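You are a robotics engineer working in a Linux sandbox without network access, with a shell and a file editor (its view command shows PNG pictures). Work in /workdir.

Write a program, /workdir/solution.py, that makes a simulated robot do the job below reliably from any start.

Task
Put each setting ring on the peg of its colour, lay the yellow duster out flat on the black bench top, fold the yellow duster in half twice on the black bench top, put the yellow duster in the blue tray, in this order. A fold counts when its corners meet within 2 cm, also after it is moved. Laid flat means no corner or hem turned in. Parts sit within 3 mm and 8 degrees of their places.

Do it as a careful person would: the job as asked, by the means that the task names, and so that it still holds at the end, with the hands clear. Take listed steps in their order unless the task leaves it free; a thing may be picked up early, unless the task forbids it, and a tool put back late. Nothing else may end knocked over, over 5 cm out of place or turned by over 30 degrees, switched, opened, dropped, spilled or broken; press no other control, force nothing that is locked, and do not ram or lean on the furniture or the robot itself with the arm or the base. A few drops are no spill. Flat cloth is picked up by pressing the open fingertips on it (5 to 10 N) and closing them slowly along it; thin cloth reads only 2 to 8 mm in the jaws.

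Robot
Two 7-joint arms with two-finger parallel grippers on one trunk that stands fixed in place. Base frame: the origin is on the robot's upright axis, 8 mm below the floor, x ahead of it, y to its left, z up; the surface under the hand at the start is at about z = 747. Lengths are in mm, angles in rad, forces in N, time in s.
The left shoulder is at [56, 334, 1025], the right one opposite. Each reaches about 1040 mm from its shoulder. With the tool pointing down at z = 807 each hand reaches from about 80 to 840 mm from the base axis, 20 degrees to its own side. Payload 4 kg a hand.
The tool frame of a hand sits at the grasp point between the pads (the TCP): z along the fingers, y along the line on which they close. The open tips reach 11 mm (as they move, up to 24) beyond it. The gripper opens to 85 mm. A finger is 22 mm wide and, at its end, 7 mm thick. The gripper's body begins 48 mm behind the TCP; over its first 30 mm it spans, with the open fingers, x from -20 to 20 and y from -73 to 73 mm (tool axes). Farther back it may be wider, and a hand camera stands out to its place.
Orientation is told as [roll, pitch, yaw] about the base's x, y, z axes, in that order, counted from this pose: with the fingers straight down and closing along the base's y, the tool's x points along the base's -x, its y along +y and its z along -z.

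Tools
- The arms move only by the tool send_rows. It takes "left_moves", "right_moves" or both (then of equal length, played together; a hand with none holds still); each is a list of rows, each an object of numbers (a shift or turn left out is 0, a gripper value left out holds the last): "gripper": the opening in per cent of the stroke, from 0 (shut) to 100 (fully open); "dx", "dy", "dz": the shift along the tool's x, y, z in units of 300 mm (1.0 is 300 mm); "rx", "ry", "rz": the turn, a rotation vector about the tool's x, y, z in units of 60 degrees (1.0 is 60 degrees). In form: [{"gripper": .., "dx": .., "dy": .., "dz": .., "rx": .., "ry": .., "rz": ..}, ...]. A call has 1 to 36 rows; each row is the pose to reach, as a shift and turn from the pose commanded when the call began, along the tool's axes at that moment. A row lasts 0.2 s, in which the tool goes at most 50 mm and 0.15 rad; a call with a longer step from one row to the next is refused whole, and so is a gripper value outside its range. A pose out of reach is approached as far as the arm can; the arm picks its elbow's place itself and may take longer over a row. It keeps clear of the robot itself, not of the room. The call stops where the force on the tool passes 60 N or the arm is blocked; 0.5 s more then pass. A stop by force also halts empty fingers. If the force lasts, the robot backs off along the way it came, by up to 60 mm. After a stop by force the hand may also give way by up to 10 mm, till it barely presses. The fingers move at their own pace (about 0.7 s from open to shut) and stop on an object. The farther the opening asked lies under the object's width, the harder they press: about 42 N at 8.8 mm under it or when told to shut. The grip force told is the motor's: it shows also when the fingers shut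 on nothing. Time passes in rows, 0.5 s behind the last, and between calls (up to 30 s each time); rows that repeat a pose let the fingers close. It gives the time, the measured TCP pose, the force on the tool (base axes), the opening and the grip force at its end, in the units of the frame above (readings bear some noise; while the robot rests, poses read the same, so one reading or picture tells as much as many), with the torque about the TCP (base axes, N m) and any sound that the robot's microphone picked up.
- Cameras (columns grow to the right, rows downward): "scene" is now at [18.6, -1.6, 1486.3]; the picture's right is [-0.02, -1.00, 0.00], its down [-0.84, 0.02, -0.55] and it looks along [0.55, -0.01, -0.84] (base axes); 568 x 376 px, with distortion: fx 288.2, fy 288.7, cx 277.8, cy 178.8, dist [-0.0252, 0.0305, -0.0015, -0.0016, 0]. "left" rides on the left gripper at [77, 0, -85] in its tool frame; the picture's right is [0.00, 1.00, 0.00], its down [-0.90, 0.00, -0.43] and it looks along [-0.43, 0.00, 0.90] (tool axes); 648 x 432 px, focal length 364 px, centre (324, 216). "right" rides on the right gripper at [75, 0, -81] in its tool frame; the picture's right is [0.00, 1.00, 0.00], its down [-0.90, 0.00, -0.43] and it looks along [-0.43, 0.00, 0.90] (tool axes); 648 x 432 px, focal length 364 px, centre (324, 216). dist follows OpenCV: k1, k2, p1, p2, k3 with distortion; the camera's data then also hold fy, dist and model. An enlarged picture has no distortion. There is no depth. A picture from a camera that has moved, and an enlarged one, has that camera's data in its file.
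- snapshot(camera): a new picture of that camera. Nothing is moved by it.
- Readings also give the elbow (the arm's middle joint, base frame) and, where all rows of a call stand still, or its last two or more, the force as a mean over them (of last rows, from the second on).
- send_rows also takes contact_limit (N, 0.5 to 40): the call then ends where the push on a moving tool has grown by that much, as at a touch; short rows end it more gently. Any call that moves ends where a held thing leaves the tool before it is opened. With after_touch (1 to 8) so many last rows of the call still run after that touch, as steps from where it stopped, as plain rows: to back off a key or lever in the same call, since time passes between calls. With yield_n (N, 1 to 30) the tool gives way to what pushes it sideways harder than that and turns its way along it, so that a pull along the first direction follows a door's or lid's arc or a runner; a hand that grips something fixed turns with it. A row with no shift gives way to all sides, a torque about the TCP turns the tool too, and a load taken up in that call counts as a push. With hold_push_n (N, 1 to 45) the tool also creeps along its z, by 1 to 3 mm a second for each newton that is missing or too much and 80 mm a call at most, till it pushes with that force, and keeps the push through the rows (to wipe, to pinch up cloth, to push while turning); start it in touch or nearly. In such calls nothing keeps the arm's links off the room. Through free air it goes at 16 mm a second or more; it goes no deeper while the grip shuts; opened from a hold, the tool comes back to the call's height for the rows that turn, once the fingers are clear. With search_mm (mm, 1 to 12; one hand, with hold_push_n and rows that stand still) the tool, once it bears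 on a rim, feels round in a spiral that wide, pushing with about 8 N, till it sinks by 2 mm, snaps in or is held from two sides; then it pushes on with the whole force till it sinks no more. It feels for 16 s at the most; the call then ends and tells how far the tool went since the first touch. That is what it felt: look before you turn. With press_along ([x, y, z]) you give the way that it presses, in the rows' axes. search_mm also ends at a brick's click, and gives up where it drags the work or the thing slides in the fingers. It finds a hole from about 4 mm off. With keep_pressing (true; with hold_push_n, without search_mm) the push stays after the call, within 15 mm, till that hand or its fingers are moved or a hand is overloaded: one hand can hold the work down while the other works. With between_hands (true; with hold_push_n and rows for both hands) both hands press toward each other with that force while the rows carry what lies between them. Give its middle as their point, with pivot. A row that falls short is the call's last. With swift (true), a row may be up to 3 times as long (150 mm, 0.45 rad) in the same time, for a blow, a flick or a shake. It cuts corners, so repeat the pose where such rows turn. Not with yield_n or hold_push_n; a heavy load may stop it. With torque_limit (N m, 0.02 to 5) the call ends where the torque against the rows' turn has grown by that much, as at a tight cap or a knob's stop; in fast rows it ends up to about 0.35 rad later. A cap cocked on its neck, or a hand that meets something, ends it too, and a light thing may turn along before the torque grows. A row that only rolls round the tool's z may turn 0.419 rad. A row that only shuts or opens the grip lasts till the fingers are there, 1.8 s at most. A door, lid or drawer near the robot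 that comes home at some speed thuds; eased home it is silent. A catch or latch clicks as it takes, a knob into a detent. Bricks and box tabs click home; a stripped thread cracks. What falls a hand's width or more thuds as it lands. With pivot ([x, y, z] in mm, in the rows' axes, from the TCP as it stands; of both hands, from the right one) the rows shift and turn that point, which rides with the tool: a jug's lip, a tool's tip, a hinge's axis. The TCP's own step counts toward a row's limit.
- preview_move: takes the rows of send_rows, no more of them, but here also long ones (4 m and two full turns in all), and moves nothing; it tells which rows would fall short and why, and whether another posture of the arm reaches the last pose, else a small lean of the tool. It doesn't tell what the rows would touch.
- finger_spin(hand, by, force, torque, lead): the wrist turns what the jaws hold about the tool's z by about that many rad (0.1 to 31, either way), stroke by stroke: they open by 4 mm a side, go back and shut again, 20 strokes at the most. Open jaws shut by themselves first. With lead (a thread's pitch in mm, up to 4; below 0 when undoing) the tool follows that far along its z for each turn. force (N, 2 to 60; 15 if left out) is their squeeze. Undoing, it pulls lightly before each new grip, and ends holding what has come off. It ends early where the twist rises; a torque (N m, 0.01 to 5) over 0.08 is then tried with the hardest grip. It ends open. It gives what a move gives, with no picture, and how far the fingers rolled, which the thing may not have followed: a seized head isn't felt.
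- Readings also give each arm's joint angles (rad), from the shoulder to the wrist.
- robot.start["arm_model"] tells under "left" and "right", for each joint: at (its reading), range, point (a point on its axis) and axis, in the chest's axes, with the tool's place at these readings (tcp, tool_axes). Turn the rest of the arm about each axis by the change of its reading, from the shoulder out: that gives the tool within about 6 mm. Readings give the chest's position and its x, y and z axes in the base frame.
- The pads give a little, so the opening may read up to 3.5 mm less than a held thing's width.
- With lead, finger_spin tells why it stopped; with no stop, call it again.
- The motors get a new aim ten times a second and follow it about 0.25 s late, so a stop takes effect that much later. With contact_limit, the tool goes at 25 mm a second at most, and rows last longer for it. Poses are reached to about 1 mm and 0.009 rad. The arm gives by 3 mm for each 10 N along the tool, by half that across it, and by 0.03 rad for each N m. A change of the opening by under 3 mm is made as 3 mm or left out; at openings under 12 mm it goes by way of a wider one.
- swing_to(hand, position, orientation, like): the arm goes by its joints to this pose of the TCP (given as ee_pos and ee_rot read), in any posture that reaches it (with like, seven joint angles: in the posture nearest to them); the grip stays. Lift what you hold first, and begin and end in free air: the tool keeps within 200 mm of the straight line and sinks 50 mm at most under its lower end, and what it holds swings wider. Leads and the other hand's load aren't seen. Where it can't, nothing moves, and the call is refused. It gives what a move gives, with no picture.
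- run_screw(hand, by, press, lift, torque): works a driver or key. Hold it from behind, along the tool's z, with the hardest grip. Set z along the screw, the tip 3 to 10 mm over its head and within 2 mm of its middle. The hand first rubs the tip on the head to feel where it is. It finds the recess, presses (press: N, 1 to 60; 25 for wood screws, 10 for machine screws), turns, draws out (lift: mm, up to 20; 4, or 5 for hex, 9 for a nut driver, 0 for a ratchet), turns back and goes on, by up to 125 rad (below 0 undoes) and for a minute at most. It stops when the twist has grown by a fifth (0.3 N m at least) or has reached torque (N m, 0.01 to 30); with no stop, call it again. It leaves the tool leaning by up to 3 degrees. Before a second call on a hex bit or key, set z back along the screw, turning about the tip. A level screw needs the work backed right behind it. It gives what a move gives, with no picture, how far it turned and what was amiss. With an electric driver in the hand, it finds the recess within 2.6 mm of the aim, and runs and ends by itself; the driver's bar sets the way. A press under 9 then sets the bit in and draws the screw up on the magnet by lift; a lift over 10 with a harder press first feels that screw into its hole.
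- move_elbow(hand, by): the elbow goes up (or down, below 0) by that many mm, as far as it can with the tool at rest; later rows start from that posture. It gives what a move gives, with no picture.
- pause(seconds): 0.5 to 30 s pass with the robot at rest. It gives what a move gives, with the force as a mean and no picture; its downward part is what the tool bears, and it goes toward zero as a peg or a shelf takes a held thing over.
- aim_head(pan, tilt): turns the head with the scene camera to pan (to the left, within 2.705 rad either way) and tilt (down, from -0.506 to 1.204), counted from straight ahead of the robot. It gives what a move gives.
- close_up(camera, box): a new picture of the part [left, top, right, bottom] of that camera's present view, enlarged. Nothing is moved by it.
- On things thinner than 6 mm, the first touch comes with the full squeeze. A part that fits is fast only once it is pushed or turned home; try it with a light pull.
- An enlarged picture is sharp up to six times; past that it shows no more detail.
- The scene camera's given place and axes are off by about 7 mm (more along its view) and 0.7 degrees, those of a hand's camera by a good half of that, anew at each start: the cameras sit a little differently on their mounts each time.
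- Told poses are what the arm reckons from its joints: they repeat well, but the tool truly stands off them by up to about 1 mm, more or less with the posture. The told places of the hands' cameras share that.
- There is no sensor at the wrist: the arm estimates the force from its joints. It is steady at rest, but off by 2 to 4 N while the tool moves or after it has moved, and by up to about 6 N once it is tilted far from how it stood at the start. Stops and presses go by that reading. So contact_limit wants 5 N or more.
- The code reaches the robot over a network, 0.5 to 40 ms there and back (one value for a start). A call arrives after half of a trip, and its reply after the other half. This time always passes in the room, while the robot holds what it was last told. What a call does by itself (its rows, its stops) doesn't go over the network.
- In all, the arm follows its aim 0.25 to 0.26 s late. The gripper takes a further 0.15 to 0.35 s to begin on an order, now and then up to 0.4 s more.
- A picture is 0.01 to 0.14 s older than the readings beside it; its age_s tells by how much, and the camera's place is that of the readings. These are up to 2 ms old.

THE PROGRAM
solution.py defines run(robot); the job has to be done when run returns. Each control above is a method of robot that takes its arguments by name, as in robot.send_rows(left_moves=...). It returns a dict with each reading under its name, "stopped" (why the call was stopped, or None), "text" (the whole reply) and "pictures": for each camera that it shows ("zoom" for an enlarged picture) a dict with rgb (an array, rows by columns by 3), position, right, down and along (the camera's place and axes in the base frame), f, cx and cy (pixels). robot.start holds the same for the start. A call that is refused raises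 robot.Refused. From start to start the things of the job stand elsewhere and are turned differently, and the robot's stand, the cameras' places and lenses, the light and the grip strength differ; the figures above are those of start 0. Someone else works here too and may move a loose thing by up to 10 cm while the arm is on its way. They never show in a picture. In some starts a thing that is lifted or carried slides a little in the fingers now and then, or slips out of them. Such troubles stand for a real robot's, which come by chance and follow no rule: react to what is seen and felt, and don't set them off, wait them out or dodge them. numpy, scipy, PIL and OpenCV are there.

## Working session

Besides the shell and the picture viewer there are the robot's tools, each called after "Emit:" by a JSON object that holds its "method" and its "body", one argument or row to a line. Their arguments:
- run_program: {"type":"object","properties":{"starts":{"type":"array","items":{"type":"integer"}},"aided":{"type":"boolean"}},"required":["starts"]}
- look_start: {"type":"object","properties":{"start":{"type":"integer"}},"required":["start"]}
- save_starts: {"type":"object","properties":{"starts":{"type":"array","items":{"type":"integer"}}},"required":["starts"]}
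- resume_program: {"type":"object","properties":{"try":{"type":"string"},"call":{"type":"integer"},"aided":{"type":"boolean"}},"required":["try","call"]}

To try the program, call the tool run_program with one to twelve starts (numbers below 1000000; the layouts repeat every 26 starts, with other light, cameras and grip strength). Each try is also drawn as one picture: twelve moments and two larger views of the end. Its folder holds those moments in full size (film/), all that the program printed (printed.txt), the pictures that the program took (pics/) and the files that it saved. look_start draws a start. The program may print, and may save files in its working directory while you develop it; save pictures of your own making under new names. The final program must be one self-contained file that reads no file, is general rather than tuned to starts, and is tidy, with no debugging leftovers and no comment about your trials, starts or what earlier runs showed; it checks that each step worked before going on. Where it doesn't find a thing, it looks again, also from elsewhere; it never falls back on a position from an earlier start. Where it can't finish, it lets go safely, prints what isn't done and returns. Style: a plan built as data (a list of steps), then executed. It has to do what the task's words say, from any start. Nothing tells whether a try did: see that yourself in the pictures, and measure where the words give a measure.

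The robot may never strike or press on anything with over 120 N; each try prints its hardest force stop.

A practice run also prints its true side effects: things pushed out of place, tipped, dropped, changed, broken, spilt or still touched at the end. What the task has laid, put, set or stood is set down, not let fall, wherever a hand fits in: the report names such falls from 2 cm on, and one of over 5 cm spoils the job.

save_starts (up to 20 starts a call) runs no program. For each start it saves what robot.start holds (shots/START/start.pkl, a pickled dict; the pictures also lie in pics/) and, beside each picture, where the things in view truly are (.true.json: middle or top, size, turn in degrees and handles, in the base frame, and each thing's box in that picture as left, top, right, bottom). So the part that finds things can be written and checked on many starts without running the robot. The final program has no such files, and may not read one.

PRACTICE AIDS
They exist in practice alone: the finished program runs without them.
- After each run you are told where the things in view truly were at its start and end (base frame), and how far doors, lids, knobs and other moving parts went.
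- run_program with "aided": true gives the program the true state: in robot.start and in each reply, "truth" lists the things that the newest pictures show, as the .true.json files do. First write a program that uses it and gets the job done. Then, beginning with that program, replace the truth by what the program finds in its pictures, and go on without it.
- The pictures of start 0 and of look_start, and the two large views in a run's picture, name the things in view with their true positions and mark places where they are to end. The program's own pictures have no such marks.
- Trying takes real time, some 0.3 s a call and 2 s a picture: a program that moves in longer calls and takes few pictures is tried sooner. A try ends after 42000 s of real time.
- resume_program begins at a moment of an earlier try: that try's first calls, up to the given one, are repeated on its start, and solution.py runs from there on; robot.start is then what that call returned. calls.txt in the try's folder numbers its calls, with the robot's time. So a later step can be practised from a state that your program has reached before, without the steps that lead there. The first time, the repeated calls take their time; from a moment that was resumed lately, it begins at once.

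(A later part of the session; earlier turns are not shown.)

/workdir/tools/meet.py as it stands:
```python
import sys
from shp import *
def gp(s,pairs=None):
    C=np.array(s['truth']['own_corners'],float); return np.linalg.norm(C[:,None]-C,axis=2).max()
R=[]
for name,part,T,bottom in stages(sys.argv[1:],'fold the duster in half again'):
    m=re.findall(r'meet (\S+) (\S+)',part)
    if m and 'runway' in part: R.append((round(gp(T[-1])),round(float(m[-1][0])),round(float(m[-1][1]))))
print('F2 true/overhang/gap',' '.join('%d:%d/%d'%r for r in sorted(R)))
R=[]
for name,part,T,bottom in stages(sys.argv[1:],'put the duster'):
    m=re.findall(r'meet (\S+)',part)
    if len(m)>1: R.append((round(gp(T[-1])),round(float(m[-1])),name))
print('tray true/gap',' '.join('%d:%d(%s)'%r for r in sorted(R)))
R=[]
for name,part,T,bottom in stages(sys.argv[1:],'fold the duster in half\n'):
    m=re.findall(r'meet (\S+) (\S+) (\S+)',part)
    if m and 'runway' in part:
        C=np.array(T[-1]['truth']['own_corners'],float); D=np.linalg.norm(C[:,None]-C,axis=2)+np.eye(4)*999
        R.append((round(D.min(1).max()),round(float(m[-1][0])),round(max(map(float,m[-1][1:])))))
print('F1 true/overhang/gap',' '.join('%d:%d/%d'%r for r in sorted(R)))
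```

```bash
cd /workdir && export PYTHONPATH=$PYTHONPATH:tools; python3 tools/lay.py 153; python3 tools/meet.py 153; cat > tools/trc.py <<'E'
# last tray pictures:  RUN:call ...
import sys,cv2,numpy as np,re
ims=[]
for run in sys.argv[1:]:
    for part in open(f'/workdir/runs/{run}/log.txt').read().split(' STEP '):
        T=re.findall(r'#(\d+) TRUE \S+ (\[.*?\])',part)
        if part.startswith('put the duster') and len(T)>1 and (max(eval(T[-1][1]))>17 or 'SETBACK' in part):
            im=cv2.imread(f'/workdir/runs/{run}/v{int(T[-1][0]):03d}.png')[20:-10,90:-90].copy()
            cv2.putText(im,f"{run} {T[-1][0]} ={max(eval(T[-1][1]))}",(5,18),0,0.6,(255,255,255),2); ims.append(im)
while len(ims)%4: ims.append(ims[0]*0)
cv2.imwrite('/workdir/tmp/a.png',np.vstack([np.hstack(ims[i:i+4]) for i in range(0,len(ims),4)]))
E
python3 tools/trc.py 153_start{156,157,163,166,167,169}
```

```text
53/156 n1 [5.1, 4.0]  pre  -8,  2  -1,  2 | F2  -7, 12 -33, 38  -4,  5 = 51
53/156 n1 [6.1, 4.5]  pre   1,  8  -3,  3 | F2  -9,  1 -12, 12 -12,  6 = 18 | [3.5]  T  -6,  7 -10, 12 -11,  5 = 17 | [4.0]  T  27,-41  -6, -2 -13, -2 = 56
53/157 n1 [3.9, 4.4]  pre  -6,  2   3,  4 | F2   2, -1  -4,  4  -2,  5 =  8 | [6.0]  T  11,  4  -3,  4   0,  5 = 14
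53/157 n1 [3.9, 3.6]  pre   1,  3  -3,  1 | F2  -6,  3  -2,  6  -3,  1 = 20 | [2.9]  T  -3,  7  -1,  7  -1,  2 = 21
53/158 n1 [5.3, 4.0]  pre   5,  8  -6, 17 | F2  -2,-12  -4,  4 -16, 19 = 34
53/158 n1 [4.4, 4.4]  pre  -3,  4   1,  7 | F2  -1,  6  -5,  8  -2,  9 =  9 | [4.0]  T   0,  7  -5,  7   0,  6 =  9
53/159 n1 [5.2, 3.6]  pre   5,  8  -6,  3 | F2   4, -9   1,  1  -9,  4 = 20 | [4.0]  T   3, -1   0,  3 -10,  5 = 16
53/159 n1 [3.6, 4.0]  pre   1,  5  -6,  0 | F2  -2, -3  -4,  1  -4, -3 =  8 | [3.1]  T   1,  2  -4,  3  -4, -1 =  9
53/160 n1 [4.3, 3.6]  pre   2,  6  -3,  3 | F2  -2, -6  -4,  3  -5,  1 =  9 | [3.2]  T   1, -1  -3,  4  -4,  1 =  7
53/160 n1 [4.3, 5.2]  pre  -1,  3   0, 15 | F2  -7,  2  -9,  5  -6,  8 = 13 | [4.1]  T   3,  5  -4,  5  -2,  7 = 10
53/163 n1 [5.5, 4.8]  pre  -3,  0  -3,  5 | F2  -2, -2  -7, -3 -13, 13 = 20 | [4.4]  T  13, -1  -3, -2  -9, 11 = 26
53/163 n1 [4.4, 3.5]  pre  -2,  7   3,  7 | F2   4, -5  -4, -4   0, 10 = 16 | [3.3]  T  14, -3  -1,  0   1, 11 = 20
53/164 n1 [11.5, 6.1] pre  -2,  3  18, 17 | F2  -5,  7 -18, 12  16, 22 = 36
53/164 n1 [3.5, 3.5]  pre  -4,  3  18, 19 | F2  -7, 11 -21, 23   4, 12 = 32
53/165 n1 [5.6, 4.9]  pre  -2,  4  -3,  0 | F2  -1, -2  -5,  6  -3,  0 =  9 | [3.1]  T  -1,  2  -6,  7  -3,  0 =  9
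53/166 n1 [4.8, 5.2]  pre  -2,  7  -2, -1 | F2   1, -6  -4,  2  -2, -1 =  9 | [3.2]  T   1, -1  -5,  4  -3,  0 =  8
53/166 n1 [12.0, 5.2] pre  16, 18  -5,  1 | F2   3, -6   5,  8 -25, 23 = 44
53/166 n1 [5.2, 4.3]  pre  16, 20   0,  5 | F2  -1, -1  12, 21   0,  0 = 26 | [2.8]  T   0,  5  14, 23  -1,  2 = 28
53/167 n1 [5.2, 4.3]  pre  -8,  3   3,  3 | F2  -2,  6  -7,  8  -2,  6 = 11 | [3.2]  T   3,  9  -6,  8   0,  5 = 11
53/167 n1 [4.3, 3.6]  pre  -5,  8   3,  3 | F2  -4,  5 -19, 19 -15, 22 = 27
53/167 n1 [7.1, 4.8]  pre   3,  6   2,  5 | F2  -6,  2  -9,  9  -8,  6 = 16 | [3.6]  T  -4, 10  -8, 12  -7,  6 = 20
53/169 n1 [4.8, 6.9]  pre  -5,  2   2,  6 | F2  -2,  6  -8,  7  -1,  8 = 15 | [4.5]  T   7, 15  -9, 16   0,  8 = 21
53/169 n1 [3.6, 5.7]  pre   5,  6  -5,  2 | F2 -13,  6 -11, 10  -4,  1 = 15 | [3.6]  T   0,  8  -2, 10  -4,  1 = 13
53/171 n1 [4.8, 4.0]  pre   1,  9  -2,  5 | F2  -7, -1  -7, 13  -5,  6 = 16 | [2.8]  T  -5,  0  -5, 13  -5,  5 = 14
mean  -3,  0  -6,  5  -5,  5 sd   4,  5   3,  5   4,  4 | transfer adds   7,  2   2,  1   1, -1 sd   8, 11   3,  4   1,  2
F2 true/overhang/gap 8:7/6 8:7/8 9:7/1 9:7/5 9:7/5 9:8/2 11:9/6 13:13/2 15:5/8 15:10/1 16:7/6 16:10/2 16:10/8 18:8/5 20:8/2 20:11/8 20:13/9 26:7/2 27:21/17 32:20/16 34:19/17 36:19/16 44:29/22 51:29/13
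tray true/gap 7:7(153/160) 8:8(153/166) 9:4(153/165) 9:9(153/158) 9:9(153/159) 10:12(153/160) 11:11(153/167) 13:12(153/169) 14:4(153/171) 14:16(153/157) 16:12(153/159) 17:11(153/156) 20:12(153/167) 20:15(153/163) 21:5(153/157) 21:22(153/169) 26:24(153/163) 28:7(153/166) 56:15(153/156)
F1 true/overhang/gap 4:6/2 5:5/3 6:10/2 6:13/6 7:6/3 7:7/3 7:9/3 8:6/3 8:8/3 8:8/7 9:8/3 9:9/3 9:14/7 10:8/3 11:8/8 11:10/7 12:7/3 12:12/2 16:11/3 18:12/2 24:7/3 25:8/5 26:10/3 27:12/5
```

View /workdir/tmp/a.png

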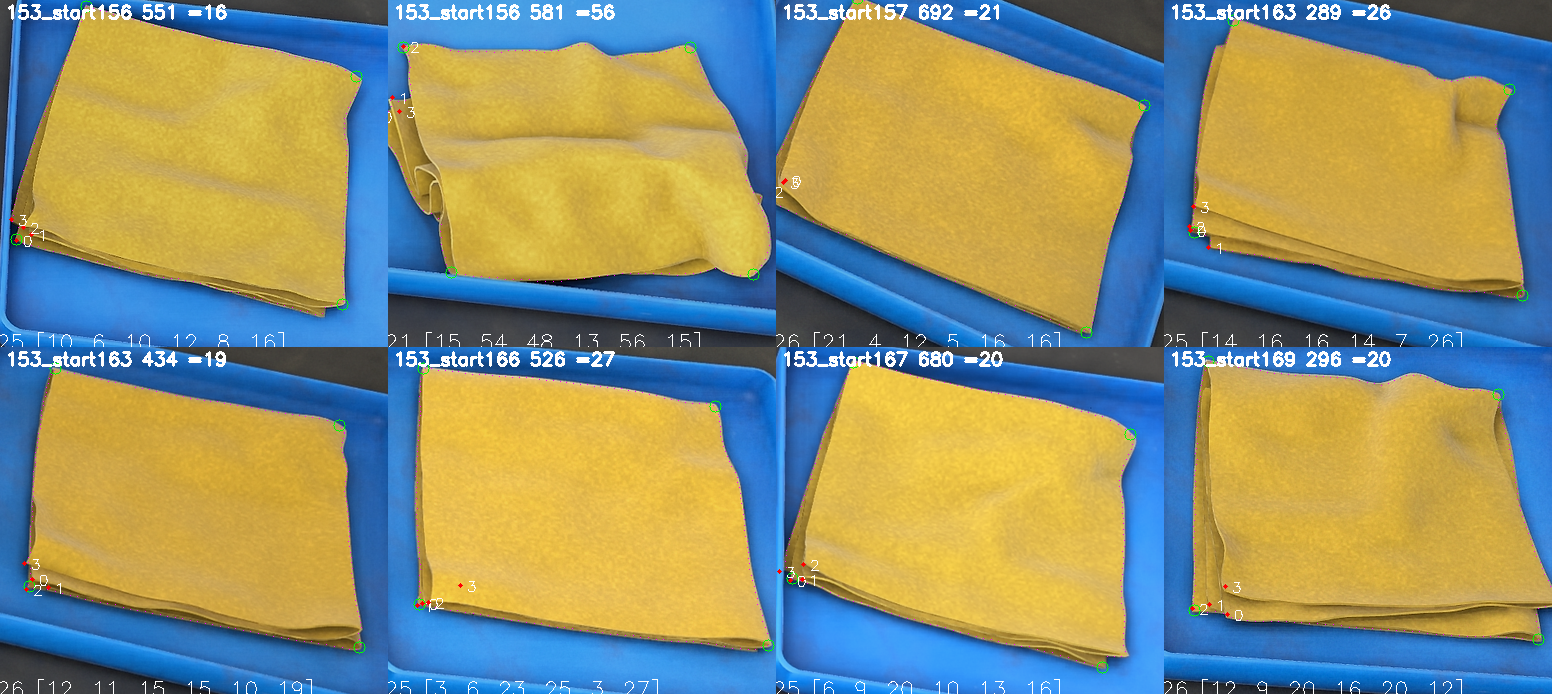

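```bash
cd /workdir && wc src/* && cat src/10_head.py src/20_arms.py src/30_views.py
```

```text
   108    390   3056 src/10_head.py
   221   1144   9351 src/20_arms.py
   158    773   7317 src/30_views.py
   127    773   6436 src/40_finding.py
   246   1289  11579 src/50_bench.py
   331   2039  16929 src/60_rings.py
   352   2242  18493 src/70_cloth.py
   194   1142   9300 src/75_flat.py
   116    722   5865 src/78_fold.py
    66    266   2588 src/80_plan.py
    80    295   4507 src/base0.py
   104    394   6492 src/dev.py
  2103  11469 101913 total
import contextlib
import itertools
from collections import Counter, namedtuple
from functools import partial

import cv2
import numpy as np
from scipy import ndimage
from scipy.optimize import least_squares
from scipy.spatial.transform import Rotation

HANDS = ("left", "right")
SHOULDER = {"left": np.array([60.0, 330.0]), "right": np.array([60.0, -330.0])}
SHOULDER_HEIGHT, UPPER_ARM, FOREARM, HAND_LENGTH = 1025.0, 421.0, 314.0, 310.0
ELBOW_ROOM = 510.0
REACH_ACROSS = 310.0
FINGERS_DOWN = np.diag([-1.0, 1.0, -1.0])
UP = np.array([0.0, 0.0, 1.0])
STROKE = 85.0
TIP = 24.5
HEAD_AIM = (0.0, 0.95)

# the hand and its camera as balls: x, y, z in the tool's axes and the radius
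HAND_BALLS = np.array([[0, 50, -60, 24], [0, -50, -60, 24], [0, 0, -105, 51], [0, 0, -160, 51],
                       [0, 0, -220, 52], [80, 35, -100, 28], [80, -35, -100, 28]], float)
ARM_RADII = (54, 58, 64, 70, 76, 76, 76, 80, 95)

COLOURS = ("white", "blue", "green", "red")
USUAL_BENCH_HEIGHT = 745.0
RING_HEIGHT = 14.0
BLOCK_HEIGHT = 18.0
STAND_HEIGHT = 38.0
TRAY_HEIGHT = 25.0

LARGEST_SIDE = 360.0
CORNERS_MEET = 20.0
PRESS = 7.5
EMPTY = 1.2
ONE_RIDGE = 3.0
WORK_PLACE = np.array([450.0, 60.0])

# hue, half the width of its range (degrees) and least saturation
HUES = {"red": (358, 16, 0.35), "green": (135, 40, 0.25), "blue": (218, 28, 0.3),
        "yellow": (52, 14, 0.33), "warm": (40, 28, 0.2)}


class Setback(Exception):
    """A step did not come off; it may be tried again."""


class Spoilt(Setback):
    """What an earlier step brought about no longer holds."""


def unit(v):
    v = np.asarray(v, float)
    return v / max(np.linalg.norm(v), 1e-9)


def heading(v):
    return float(np.arctan2(v[1], v[0]))


def toward(angle):
    return np.array([np.cos(angle), np.sin(angle)])


def left_of(v):
    return np.array([-v[1], v[0]])


def wrap(angle):
    return (angle + np.pi) % (2 * np.pi) - np.pi


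def dist(a, b):
    return float(np.linalg.norm(np.asarray(a, float) - np.asarray(b, float)))


def grid_of(xs, ys):
    return np.array(list(itertools.product(xs, ys)), float)


def hull_of(points):
    return cv2.convexHull(np.asarray(points, np.float32))[:, 0].astype(float)


def box_round(points):
    """The corners of the smallest rectangle round the points, anticlockwise."""
    corners = cv2.boxPoints(cv2.minAreaRect(np.asarray(points, np.float32))).astype(float)
    return corners[np.argsort([heading(c) for c in corners - corners.mean(axis=0)])]


def length_and_width(box):
    """The sides of a rectangle as vectors, the longer first."""
    return sorted((box[1] - box[0], box[2] - box[1]), key=np.linalg.norm, reverse=True)


def gap(outlines, points):
    """The least distance from the points to the outlines; below 0 if one lies within."""
    return min((-cv2.pointPolygonTest(np.float32(outline), (float(x), float(y)), True)
                for outline in outlines for x, y in np.reshape(points, (-1, 2))), default=1e3)


def circle(xy, radius):
    return xy + radius * toward(np.linspace(0, 2 * np.pi, 16, endpoint=False)).T



# ---------------------------------------------------------------------------------------------
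# Moving the arms
# ---------------------------------------------------------------------------------------------

def pose(xy, z, yaw, lean=(0.0, 0.0)):
    """A tool pose as six numbers. The yaw is not wrapped, so that it tells the wrist's winding;
    lean is the way (base x, y) in which the hand's body tips from the vertical, in rad."""
    return np.array([xy[0], xy[1], z, yaw, lean[0], lean[1]], float)


def axes_of(p):
    tip_over = Rotation.from_rotvec([-p[5], p[4], 0.0])
    return (tip_over * Rotation.from_euler("z", p[3])).as_matrix() @ FINGERS_DOWN


def fingers_of(p):
    """The way in which the fingers point."""
    lean = np.hypot(p[4], p[5])
    return -np.array([*(p[4:] * np.sinc(lean / np.pi)), np.cos(lean)])


def tip_of(p):
    return p[:3] + TIP * fingers_of(p)


def tip_pose(xy, z, yaw, lean=(0.0, 0.0)):
    """The pose that has the shut fingertips at xy, z."""
    p = pose(xy, z, yaw, lean)
    p[:3] -= TIP * fingers_of(p)
    return p


def shifted(p, dxy=(0.0, 0.0), dz=0.0):
    return p + np.array([dxy[0], dxy[1], dz, 0.0, 0.0, 0.0])


def nearer_hand(xy):
    return min(HANDS, key=lambda hand: dist(SHOULDER[hand], xy))


def easy_yaw(hand, xy):
    """The yaw at which the wrist is in the middle of its range."""
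    return np.pi + heading(np.asarray(xy)[:2] - SHOULDER[hand])


def wound(hand, xy, yaw):
    """The same yaw, counted so that it lies in the wrist's range."""
    middle = easy_yaw(hand, xy)
    return middle + wrap(yaw - middle)


def posture(hand, p):
    """Where the shoulder, the raised elbow and the wrist are at this pose."""
    shoulder = np.array([*SHOULDER[hand], SHOULDER_HEIGHT])
    wrist = p[:3] - HAND_LENGTH * fingers_of(p)
    reach, line = dist(wrist, shoulder), unit(wrist - shoulder)
    along = np.clip((FOREARM ** 2 + reach ** 2 - UPPER_ARM ** 2) / (2 * FOREARM * reach), -1, 1)
    forearm = along * line - np.sqrt(1 - along ** 2) * unit(UP - line[2] * line)
    return shoulder, wrist - FOREARM * forearm, wrist


def ease(hand, p):
    """Roughly by how many mm the arm stays within its limits at this pose."""
    shoulder, elbow, wrist = posture(hand, p)
    reach = dist(wrist, shoulder)
    bend = np.arccos(np.clip(unit(wrist - elbow) @ unit(p[:3] - wrist), -1, 1))
    twist = abs(p[3] - easy_yaw(hand, wrist))
    return min(reach - 230, 728 - reach, 300 * (1.98 - bend), 150 * (2.95 - twist),
               ELBOW_ROOM - abs(elbow[1]), REACH_ACROSS + p[1] * np.sign(shoulder[1]))


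def hand_balls(p):
    return p[:3] + HAND_BALLS[:, :3] @ axes_of(p).T


def apart(poses):
    """Roughly how many mm of room two arms leave each other at these poses."""
    if len(poses) < 2:
        return np.inf

    def balls(hand):
        p = poses[hand]
        shoulder, elbow, wrist = posture(hand, p)
        on_arm = [*np.linspace(wrist, elbow, 5), *np.linspace(elbow, shoulder, 5)[1:]]
        return np.array([*hand_balls(p), *on_arm]), np.r_[HAND_BALLS[:, 3], ARM_RADII]

    (left, sizes), (right, _) = balls("left"), balls("right")
    return (np.linalg.norm(left[:, None] - right, axis=2) - sizes[:, None] - sizes).min()


def comfort(margin):
    """A score for a margin in mm: 0 where it is ample, falling steeply as it runs out."""
    return np.minimum(margin - 30, 0) + 5 * np.minimum(margin - 10, 0)


def within_reach(hand, xy, z, yaw, lean):
    """A pose with the fingertips at xy, z, turned and leant as little otherwise than asked as the
    arm needs. Returns its score and the pose."""
    easy, choices = easy_yaw(hand, xy), []
    turned = np.clip(yaw, easy - 2.7, easy + 2.7)
    for extra in (0, 0.15, -0.15, 0.3, -0.3, 0.45, 0.6, 0.75, 0.9, 1.05):
        p = tip_pose(xy, z, turned, lean + extra * unit(SHOULDER[hand] - xy))
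        score = comfort(ease(hand, p))
        choices.append((score - 40 * abs(extra) - 60 * abs(turned - yaw), p))
        if score == 0:
            break
    return max(choices, key=lambda choice: choice[0])


class Arms:
    """Moves the hands through poses given in the base frame."""

    def __init__(self, robot):
        self.robot = robot
        self.state = robot.start
        self.wall = np.array([0.0, -600.0]), np.array([0.0, 1.0])

    def wall_room(self, p):
        """How far a hand at this pose stays from the wall beside the bench."""
        point, inward = self.wall
        return ((hand_balls(p)[:, :2] - point) @ inward - HAND_BALLS[:, 3]).min()

    def call(self, control, **arguments):
        try:
            self.state = getattr(self.robot, control)(**arguments)
        except self.robot.Refused as refusal:
            raise Setback(f"{control} was refused: {refusal}")
        return self.state

    def position(self, hand):
        return np.array(self.state[hand + "_ee_pos"], float)

    def axes(self, hand):
        return Rotation.from_euler("xyz", self.state[hand + "_ee_rot"]).as_matrix() @ FINGERS_DOWN

    def width(self, hand):
        return self.state[hand + "_width"]

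    def holds(self, hand):
        return self.width(hand) >= EMPTY and (self.width(hand) < 12 or self.state[hand + "_finger_force"] > 8)

    def force(self, hand):
        return np.array(self.state.get(hand + "_mean force", self.state[hand + "_contact_force"]))

    def pose(self, hand):
        place, axes = self.position(hand), self.axes(hand)
        back = -axes[:, 2]
        lean = unit(back[:2]) * np.arccos(np.clip(back[2], -1, 1))
        upright = Rotation.from_rotvec([lean[1], -lean[0], 0.0]).as_matrix() @ axes
        roll = self.state[hand + "_joint angles"][6]
        rough = easy_yaw(hand, place) + (roll if hand == "right" else -roll)
        return pose(place, place[2], rough + wrap(heading(-upright[:, 0]) - rough), lean)

    def row(self, hand, target, opening):
        axes = self.axes(hand)
        shift = axes.T @ (target[:3] - self.position(hand)) / 300
        turn = Rotation.from_matrix(axes.T @ axes_of(target)).as_rotvec() / (np.pi / 3)
        row = dict(zip(("dx", "dy", "dz", "rx", "ry", "rz"), map(float, [*shift, *turn])))
        if opening is not None:
            row["gripper"] = float(np.clip(100 * opening / STROKE, 0, 100))
        return row

    def raise_elbow(self, hand, sides=(-1, 1)):
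        """Raises an elbow that has swung down to one of these sides (1 is the left)."""
        swing = self.state[hand + "_elbow"][1] - posture(hand, self.pose(hand))[1][1]
        if abs(swing) > 45 and np.sign(swing) in sides:
            with contextlib.suppress(Setback):
                self.call("move_elbow", hand=hand, by=250)

    def follow(self, ways, step=42.0, turn=0.14, opening=None, slack=18, **options):
        """Takes each hand in `ways` along its list of poses, in step with the other.
        Returns why the motion was stopped, or None."""
        hands = list(ways)
        for hand in hands:
            if max(abs(p[1] - self.position(hand)[1]) for p in ways[hand]) > 60:
                self.raise_elbow(hand, [np.sign(SHOULDER[hand][1])])
        knots = np.array([[self.pose(h), *ways[h]] for h in hands]).transpose(1, 0, 2)
        if any(self.wall_room(p) < min(self.wall_room(here) - 3, 0) for knot in knots for p, here in zip(knot, knots[0])):
            raise Setback("the hand would come too near to the wall")
        track = []
        for a, b in zip(knots, knots[1:]):
            rows = max(np.linalg.norm((b - a)[:, :3], axis=1).max() / step,
                       np.linalg.norm((b - a)[:, 3:], axis=1).max() / turn, 1)
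            track.extend(np.linspace(a, b, int(np.ceil(rows)) + 1)[1:])
        for first in range(0, len(track), 36):
            part = track[first:first + 36]
            moves = {h + "_moves": [self.row(h, p[i], opening) for p in part]
                     for i, h in enumerate(hands)}
            stopped = self.call("send_rows", **moves, **options)["stopped"]
            if stopped and "contact_limit" in options:
                return stopped
            if stopped:
                raise Setback(stopped)
            for i, h in enumerate(hands):
                miss = self.pose(h) - part[-1][i]
                if max(np.linalg.norm(miss[:3]), 180 * np.linalg.norm(miss[3:])) > slack:
                    raise Setback(f"the {h} hand fell short of its pose")
            if first + 36 < len(track):
                rest = {h: [p[i] for p in track[first + 36:]] for i, h in enumerate(hands)}
                return self.follow(rest, step * 1.01, turn * 1.01, opening, slack, **options)
        return None

    def move(self, hand, *poses, **options):
        return self.follow({hand: poses}, **options)

    def settle(self, targets, within=0.4):
        """Corrects the small errors that a move leaves."""
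        for _ in range(3):
            off = {h: [p] for h, p in targets.items() if dist(self.position(h), p[:3]) > within}
            if not off:
                return
            self.follow(off)

    def rise(self, hands, by, **options):
        return self.follow({h: [shifted(self.pose(h), dz=by)] for h in hands}, **options)

    def grip(self, hands, *openings, **options):
        rows = [{"gripper": float(np.clip(100 * w / STROKE, 0, 100))} for w in openings]
        return self.call("send_rows", **{h + "_moves": rows for h in hands}, **options)

# ---------------------------------------------------------------------------------------------
# Pictures
# ---------------------------------------------------------------------------------------------

class View:
    """A white-balanced picture and where it was taken from. `error` is the camera's
    misplacement (a shift and a turn) in the axes `mount` of what carries it."""

    def __init__(self, picture, mount, error):
        self.told_place = np.array(picture["position"], float)
        self.told_axes = np.column_stack([picture[k] for k in ("right", "down", "along")])
        self.mount, self.error = mount, error
        self.lens = np.array([[picture["f"], 0, picture["cx"] - 0.5],
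                              [0, picture.get("fy", picture["f"]), picture["cy"] - 0.5],
                              [0, 0, 1]])
        rgb = np.ascontiguousarray(picture["rgb"])
        if "dist" in picture:
            rgb = cv2.undistort(rgb, self.lens, np.array(picture["dist"], float))
        cast = self.colour_cast(rgb)
        self.rgb = np.float32(np.minimum(rgb / cast, 255 / cast.max()))

    def colour_cast(self, rgb):
        """The tint that the colourless bench top has in this picture."""
        rows, columns = np.mgrid[:rgb.shape[0]:3, :rgb.shape[1]:3]
        rays = np.dstack([columns, rows, np.ones_like(rows)]) @ np.linalg.inv(self.lens).T @ self.axes.T
        xy = self.place[:2] + rays[..., :2] * (USUAL_BENCH_HEIGHT - self.place[2]) / np.minimum(rays[..., 2:], -0.01)
        samples = cv2.blur(np.float32(rgb), (3, 3))[::3, ::3][(np.abs(xy - (660, -50)) < (340, 450)).all(axis=2)]
        grey = samples[samples.min(axis=1) > 0.7 * samples.max(axis=1) + 3]
        return np.median(grey / grey.mean(axis=1, keepdims=True), axis=0) if len(grey) > 200 else np.ones(3)

    @property
    def place(self):
        return self.told_place + self.mount @ self.error[:3]

    @property
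    def axes(self):
        return Rotation.from_rotvec(self.mount @ self.error[3:]).as_matrix() @ self.told_axes

    def pixels(self, xy, z):
        xy = np.asarray(xy, float)
        points = np.concatenate([xy, np.full((*xy.shape[:-1], 1), z)], axis=-1)
        seen = (points - self.place) @ self.axes @ self.lens.T
        return seen[..., :2] / np.maximum(seen[..., 2:], 1.0)

    def ground(self, pixel, z):
        ray = self.axes @ np.linalg.solve(self.lens, [pixel[0], pixel[1], 1.0])
        return (self.place + ray * (z - self.place[2]) / ray[2])[:2]

    def lifted(self, xy, z, other_z):
        """Where a thing taken to be at xy, z is if its height is other_z."""
        return self.ground(self.pixels(xy, z), other_z)


def has_hue(hue, colour):
    return np.abs((hue - HUES[colour][0] + 180) % 360 - 180) < HUES[colour][1]


class Plan:
    """A view redrawn as a map of the level z: columns run along x, rows along y."""

    def __init__(self, view, middle, half, z, scale=1.0):
        self.view, self.z, self.scale = view, z, scale
        self.origin = np.asarray(middle, float)[:2] - half
        steps = np.arange(int(2 * half * scale) + 1) / scale
        self.grid = np.stack(np.meshgrid(steps, steps), axis=-1) + self.origin
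        at = view.pixels(self.grid, z).astype(np.float32)
        self.seen = ((at > 1) & (at < np.array(view.rgb.shape[1::-1]) - 2)).all(axis=2)
        self.rgb = cv2.remap(view.rgb, at, None, cv2.INTER_LINEAR, None, cv2.BORDER_REPLICATE)
        smooth = cv2.GaussianBlur(self.rgb, (0, 0), 0.8)
        self.hue, self.saturation, self.value = cv2.split(cv2.cvtColor(smooth, cv2.COLOR_RGB2HSV))

    def cells(self, xy):
        return (np.asarray(xy, float) - self.origin) * self.scale

    def coloured(self, colour):
        vivid = (self.saturation > HUES[colour][2]) & (self.value > 22)
        return has_hue(self.hue, colour) & vivid & self.seen

    def disc(self, across):
        size = 2 * int(across * self.scale / 2) + 1
        return cv2.getStructuringElement(cv2.MORPH_ELLIPSE, (size, size))

    def shaped(self, mask, operation, across):
        return cv2.morphologyEx(mask.astype(np.uint8), operation, self.disc(across)) > 0

    def inside(self, polygon):
        mask = np.zeros(self.seen.shape, np.uint8)
        return cv2.fillPoly(mask, [np.round(self.cells(polygon)).astype(np.int32)], 1) > 0

    def area(self, mask):
        return mask.sum() / self.scale ** 2

    def patches(self, mask, least):
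        """The connected parts of a mask that cover `least` mm² or more, the largest first."""
        count, labels, stats, _ = cv2.connectedComponentsWithStats(mask.astype(np.uint8))
        areas = stats[:, cv2.CC_STAT_AREA] / self.scale ** 2
        return [labels == i for i in np.argsort(-areas) if i and areas[i] >= least]

    def sample(self, image, xy):
        at = self.cells(xy).astype(np.float32)
        return cv2.remap(image, at, None, cv2.INTER_LINEAR, None, cv2.BORDER_REPLICATE)


class Eyes:
    """Takes pictures, and learns how each camera truly sits."""

    def __init__(self, robot, arms):
        self.robot, self.arms = robot, arms
        self.errors = {camera: np.zeros(6) for camera in ("scene", *HANDS)}
        self.last = {}
        for camera, picture in robot.start["pictures"].items():
            self.keep(camera, picture)

    def mount(self, camera):
        if camera == "scene":
            return np.zeros(3), np.eye(3)
        return self.arms.position(camera), self.arms.axes(camera)

    def keep(self, camera, picture):
        origin, mount = self.mount(camera)
        self.last[camera] = origin, View(picture, mount, self.errors[camera])
        return self.last[camera][1]

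    def whole(self, camera):
        return self.keep(camera, self.robot.snapshot(camera=camera)["pictures"][camera])

    def close(self, camera, xy, z, half):
        """An enlarged view of everything within `half` mm of a point."""
        (origin, mount), (then, view) = self.mount(camera), self.last[camera]
        rim = np.array([[*p, z] for p in circle(xy, half)])
        rim = then + (rim - origin) @ mount @ view.mount.T
        at = np.array([view.pixels(p[:2], p[2]) for p in rim])
        full = np.array(view.rgb.shape[1::-1])
        size = full * np.clip((np.ptp(at, axis=0) / full).max(), 1 / 6, 1)
        first = np.clip((at.min(axis=0) + at.max(axis=0) - size) / 2, 0, full - size)
        box = [int(round(v)) for v in (*first, *(first + size))]
        picture = self.robot.close_up(camera=camera, box=box)["pictures"]["zoom"]
        return View(picture, mount, self.errors[camera])

    def seat(self, hand):
        """A hand camera's place and its line of sight, in the tool's axes."""
        origin, view = self.last[hand]
        return view.mount.T @ (view.place - origin), view.mount.T @ view.axes[:, 2]

    def calibrate(self, camera, misfit, unknowns=()):
        """Sets the camera's error, and returns the unknowns, that make misfit(unknowns) least."""
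        error = self.errors[camera]
        usual = np.repeat([7.0, 0.012] if camera == "scene" else [4.0, 0.007], 3)

        def residuals(guess):
            error[:] = guess[:6] * usual
            return np.r_[guess[:6], np.ravel(misfit(guess[6:])) / 0.5]

        best = least_squares(residuals, np.r_[error / usual, unknowns], loss="soft_l1").x
        residuals(best)
        return best[6:]
```

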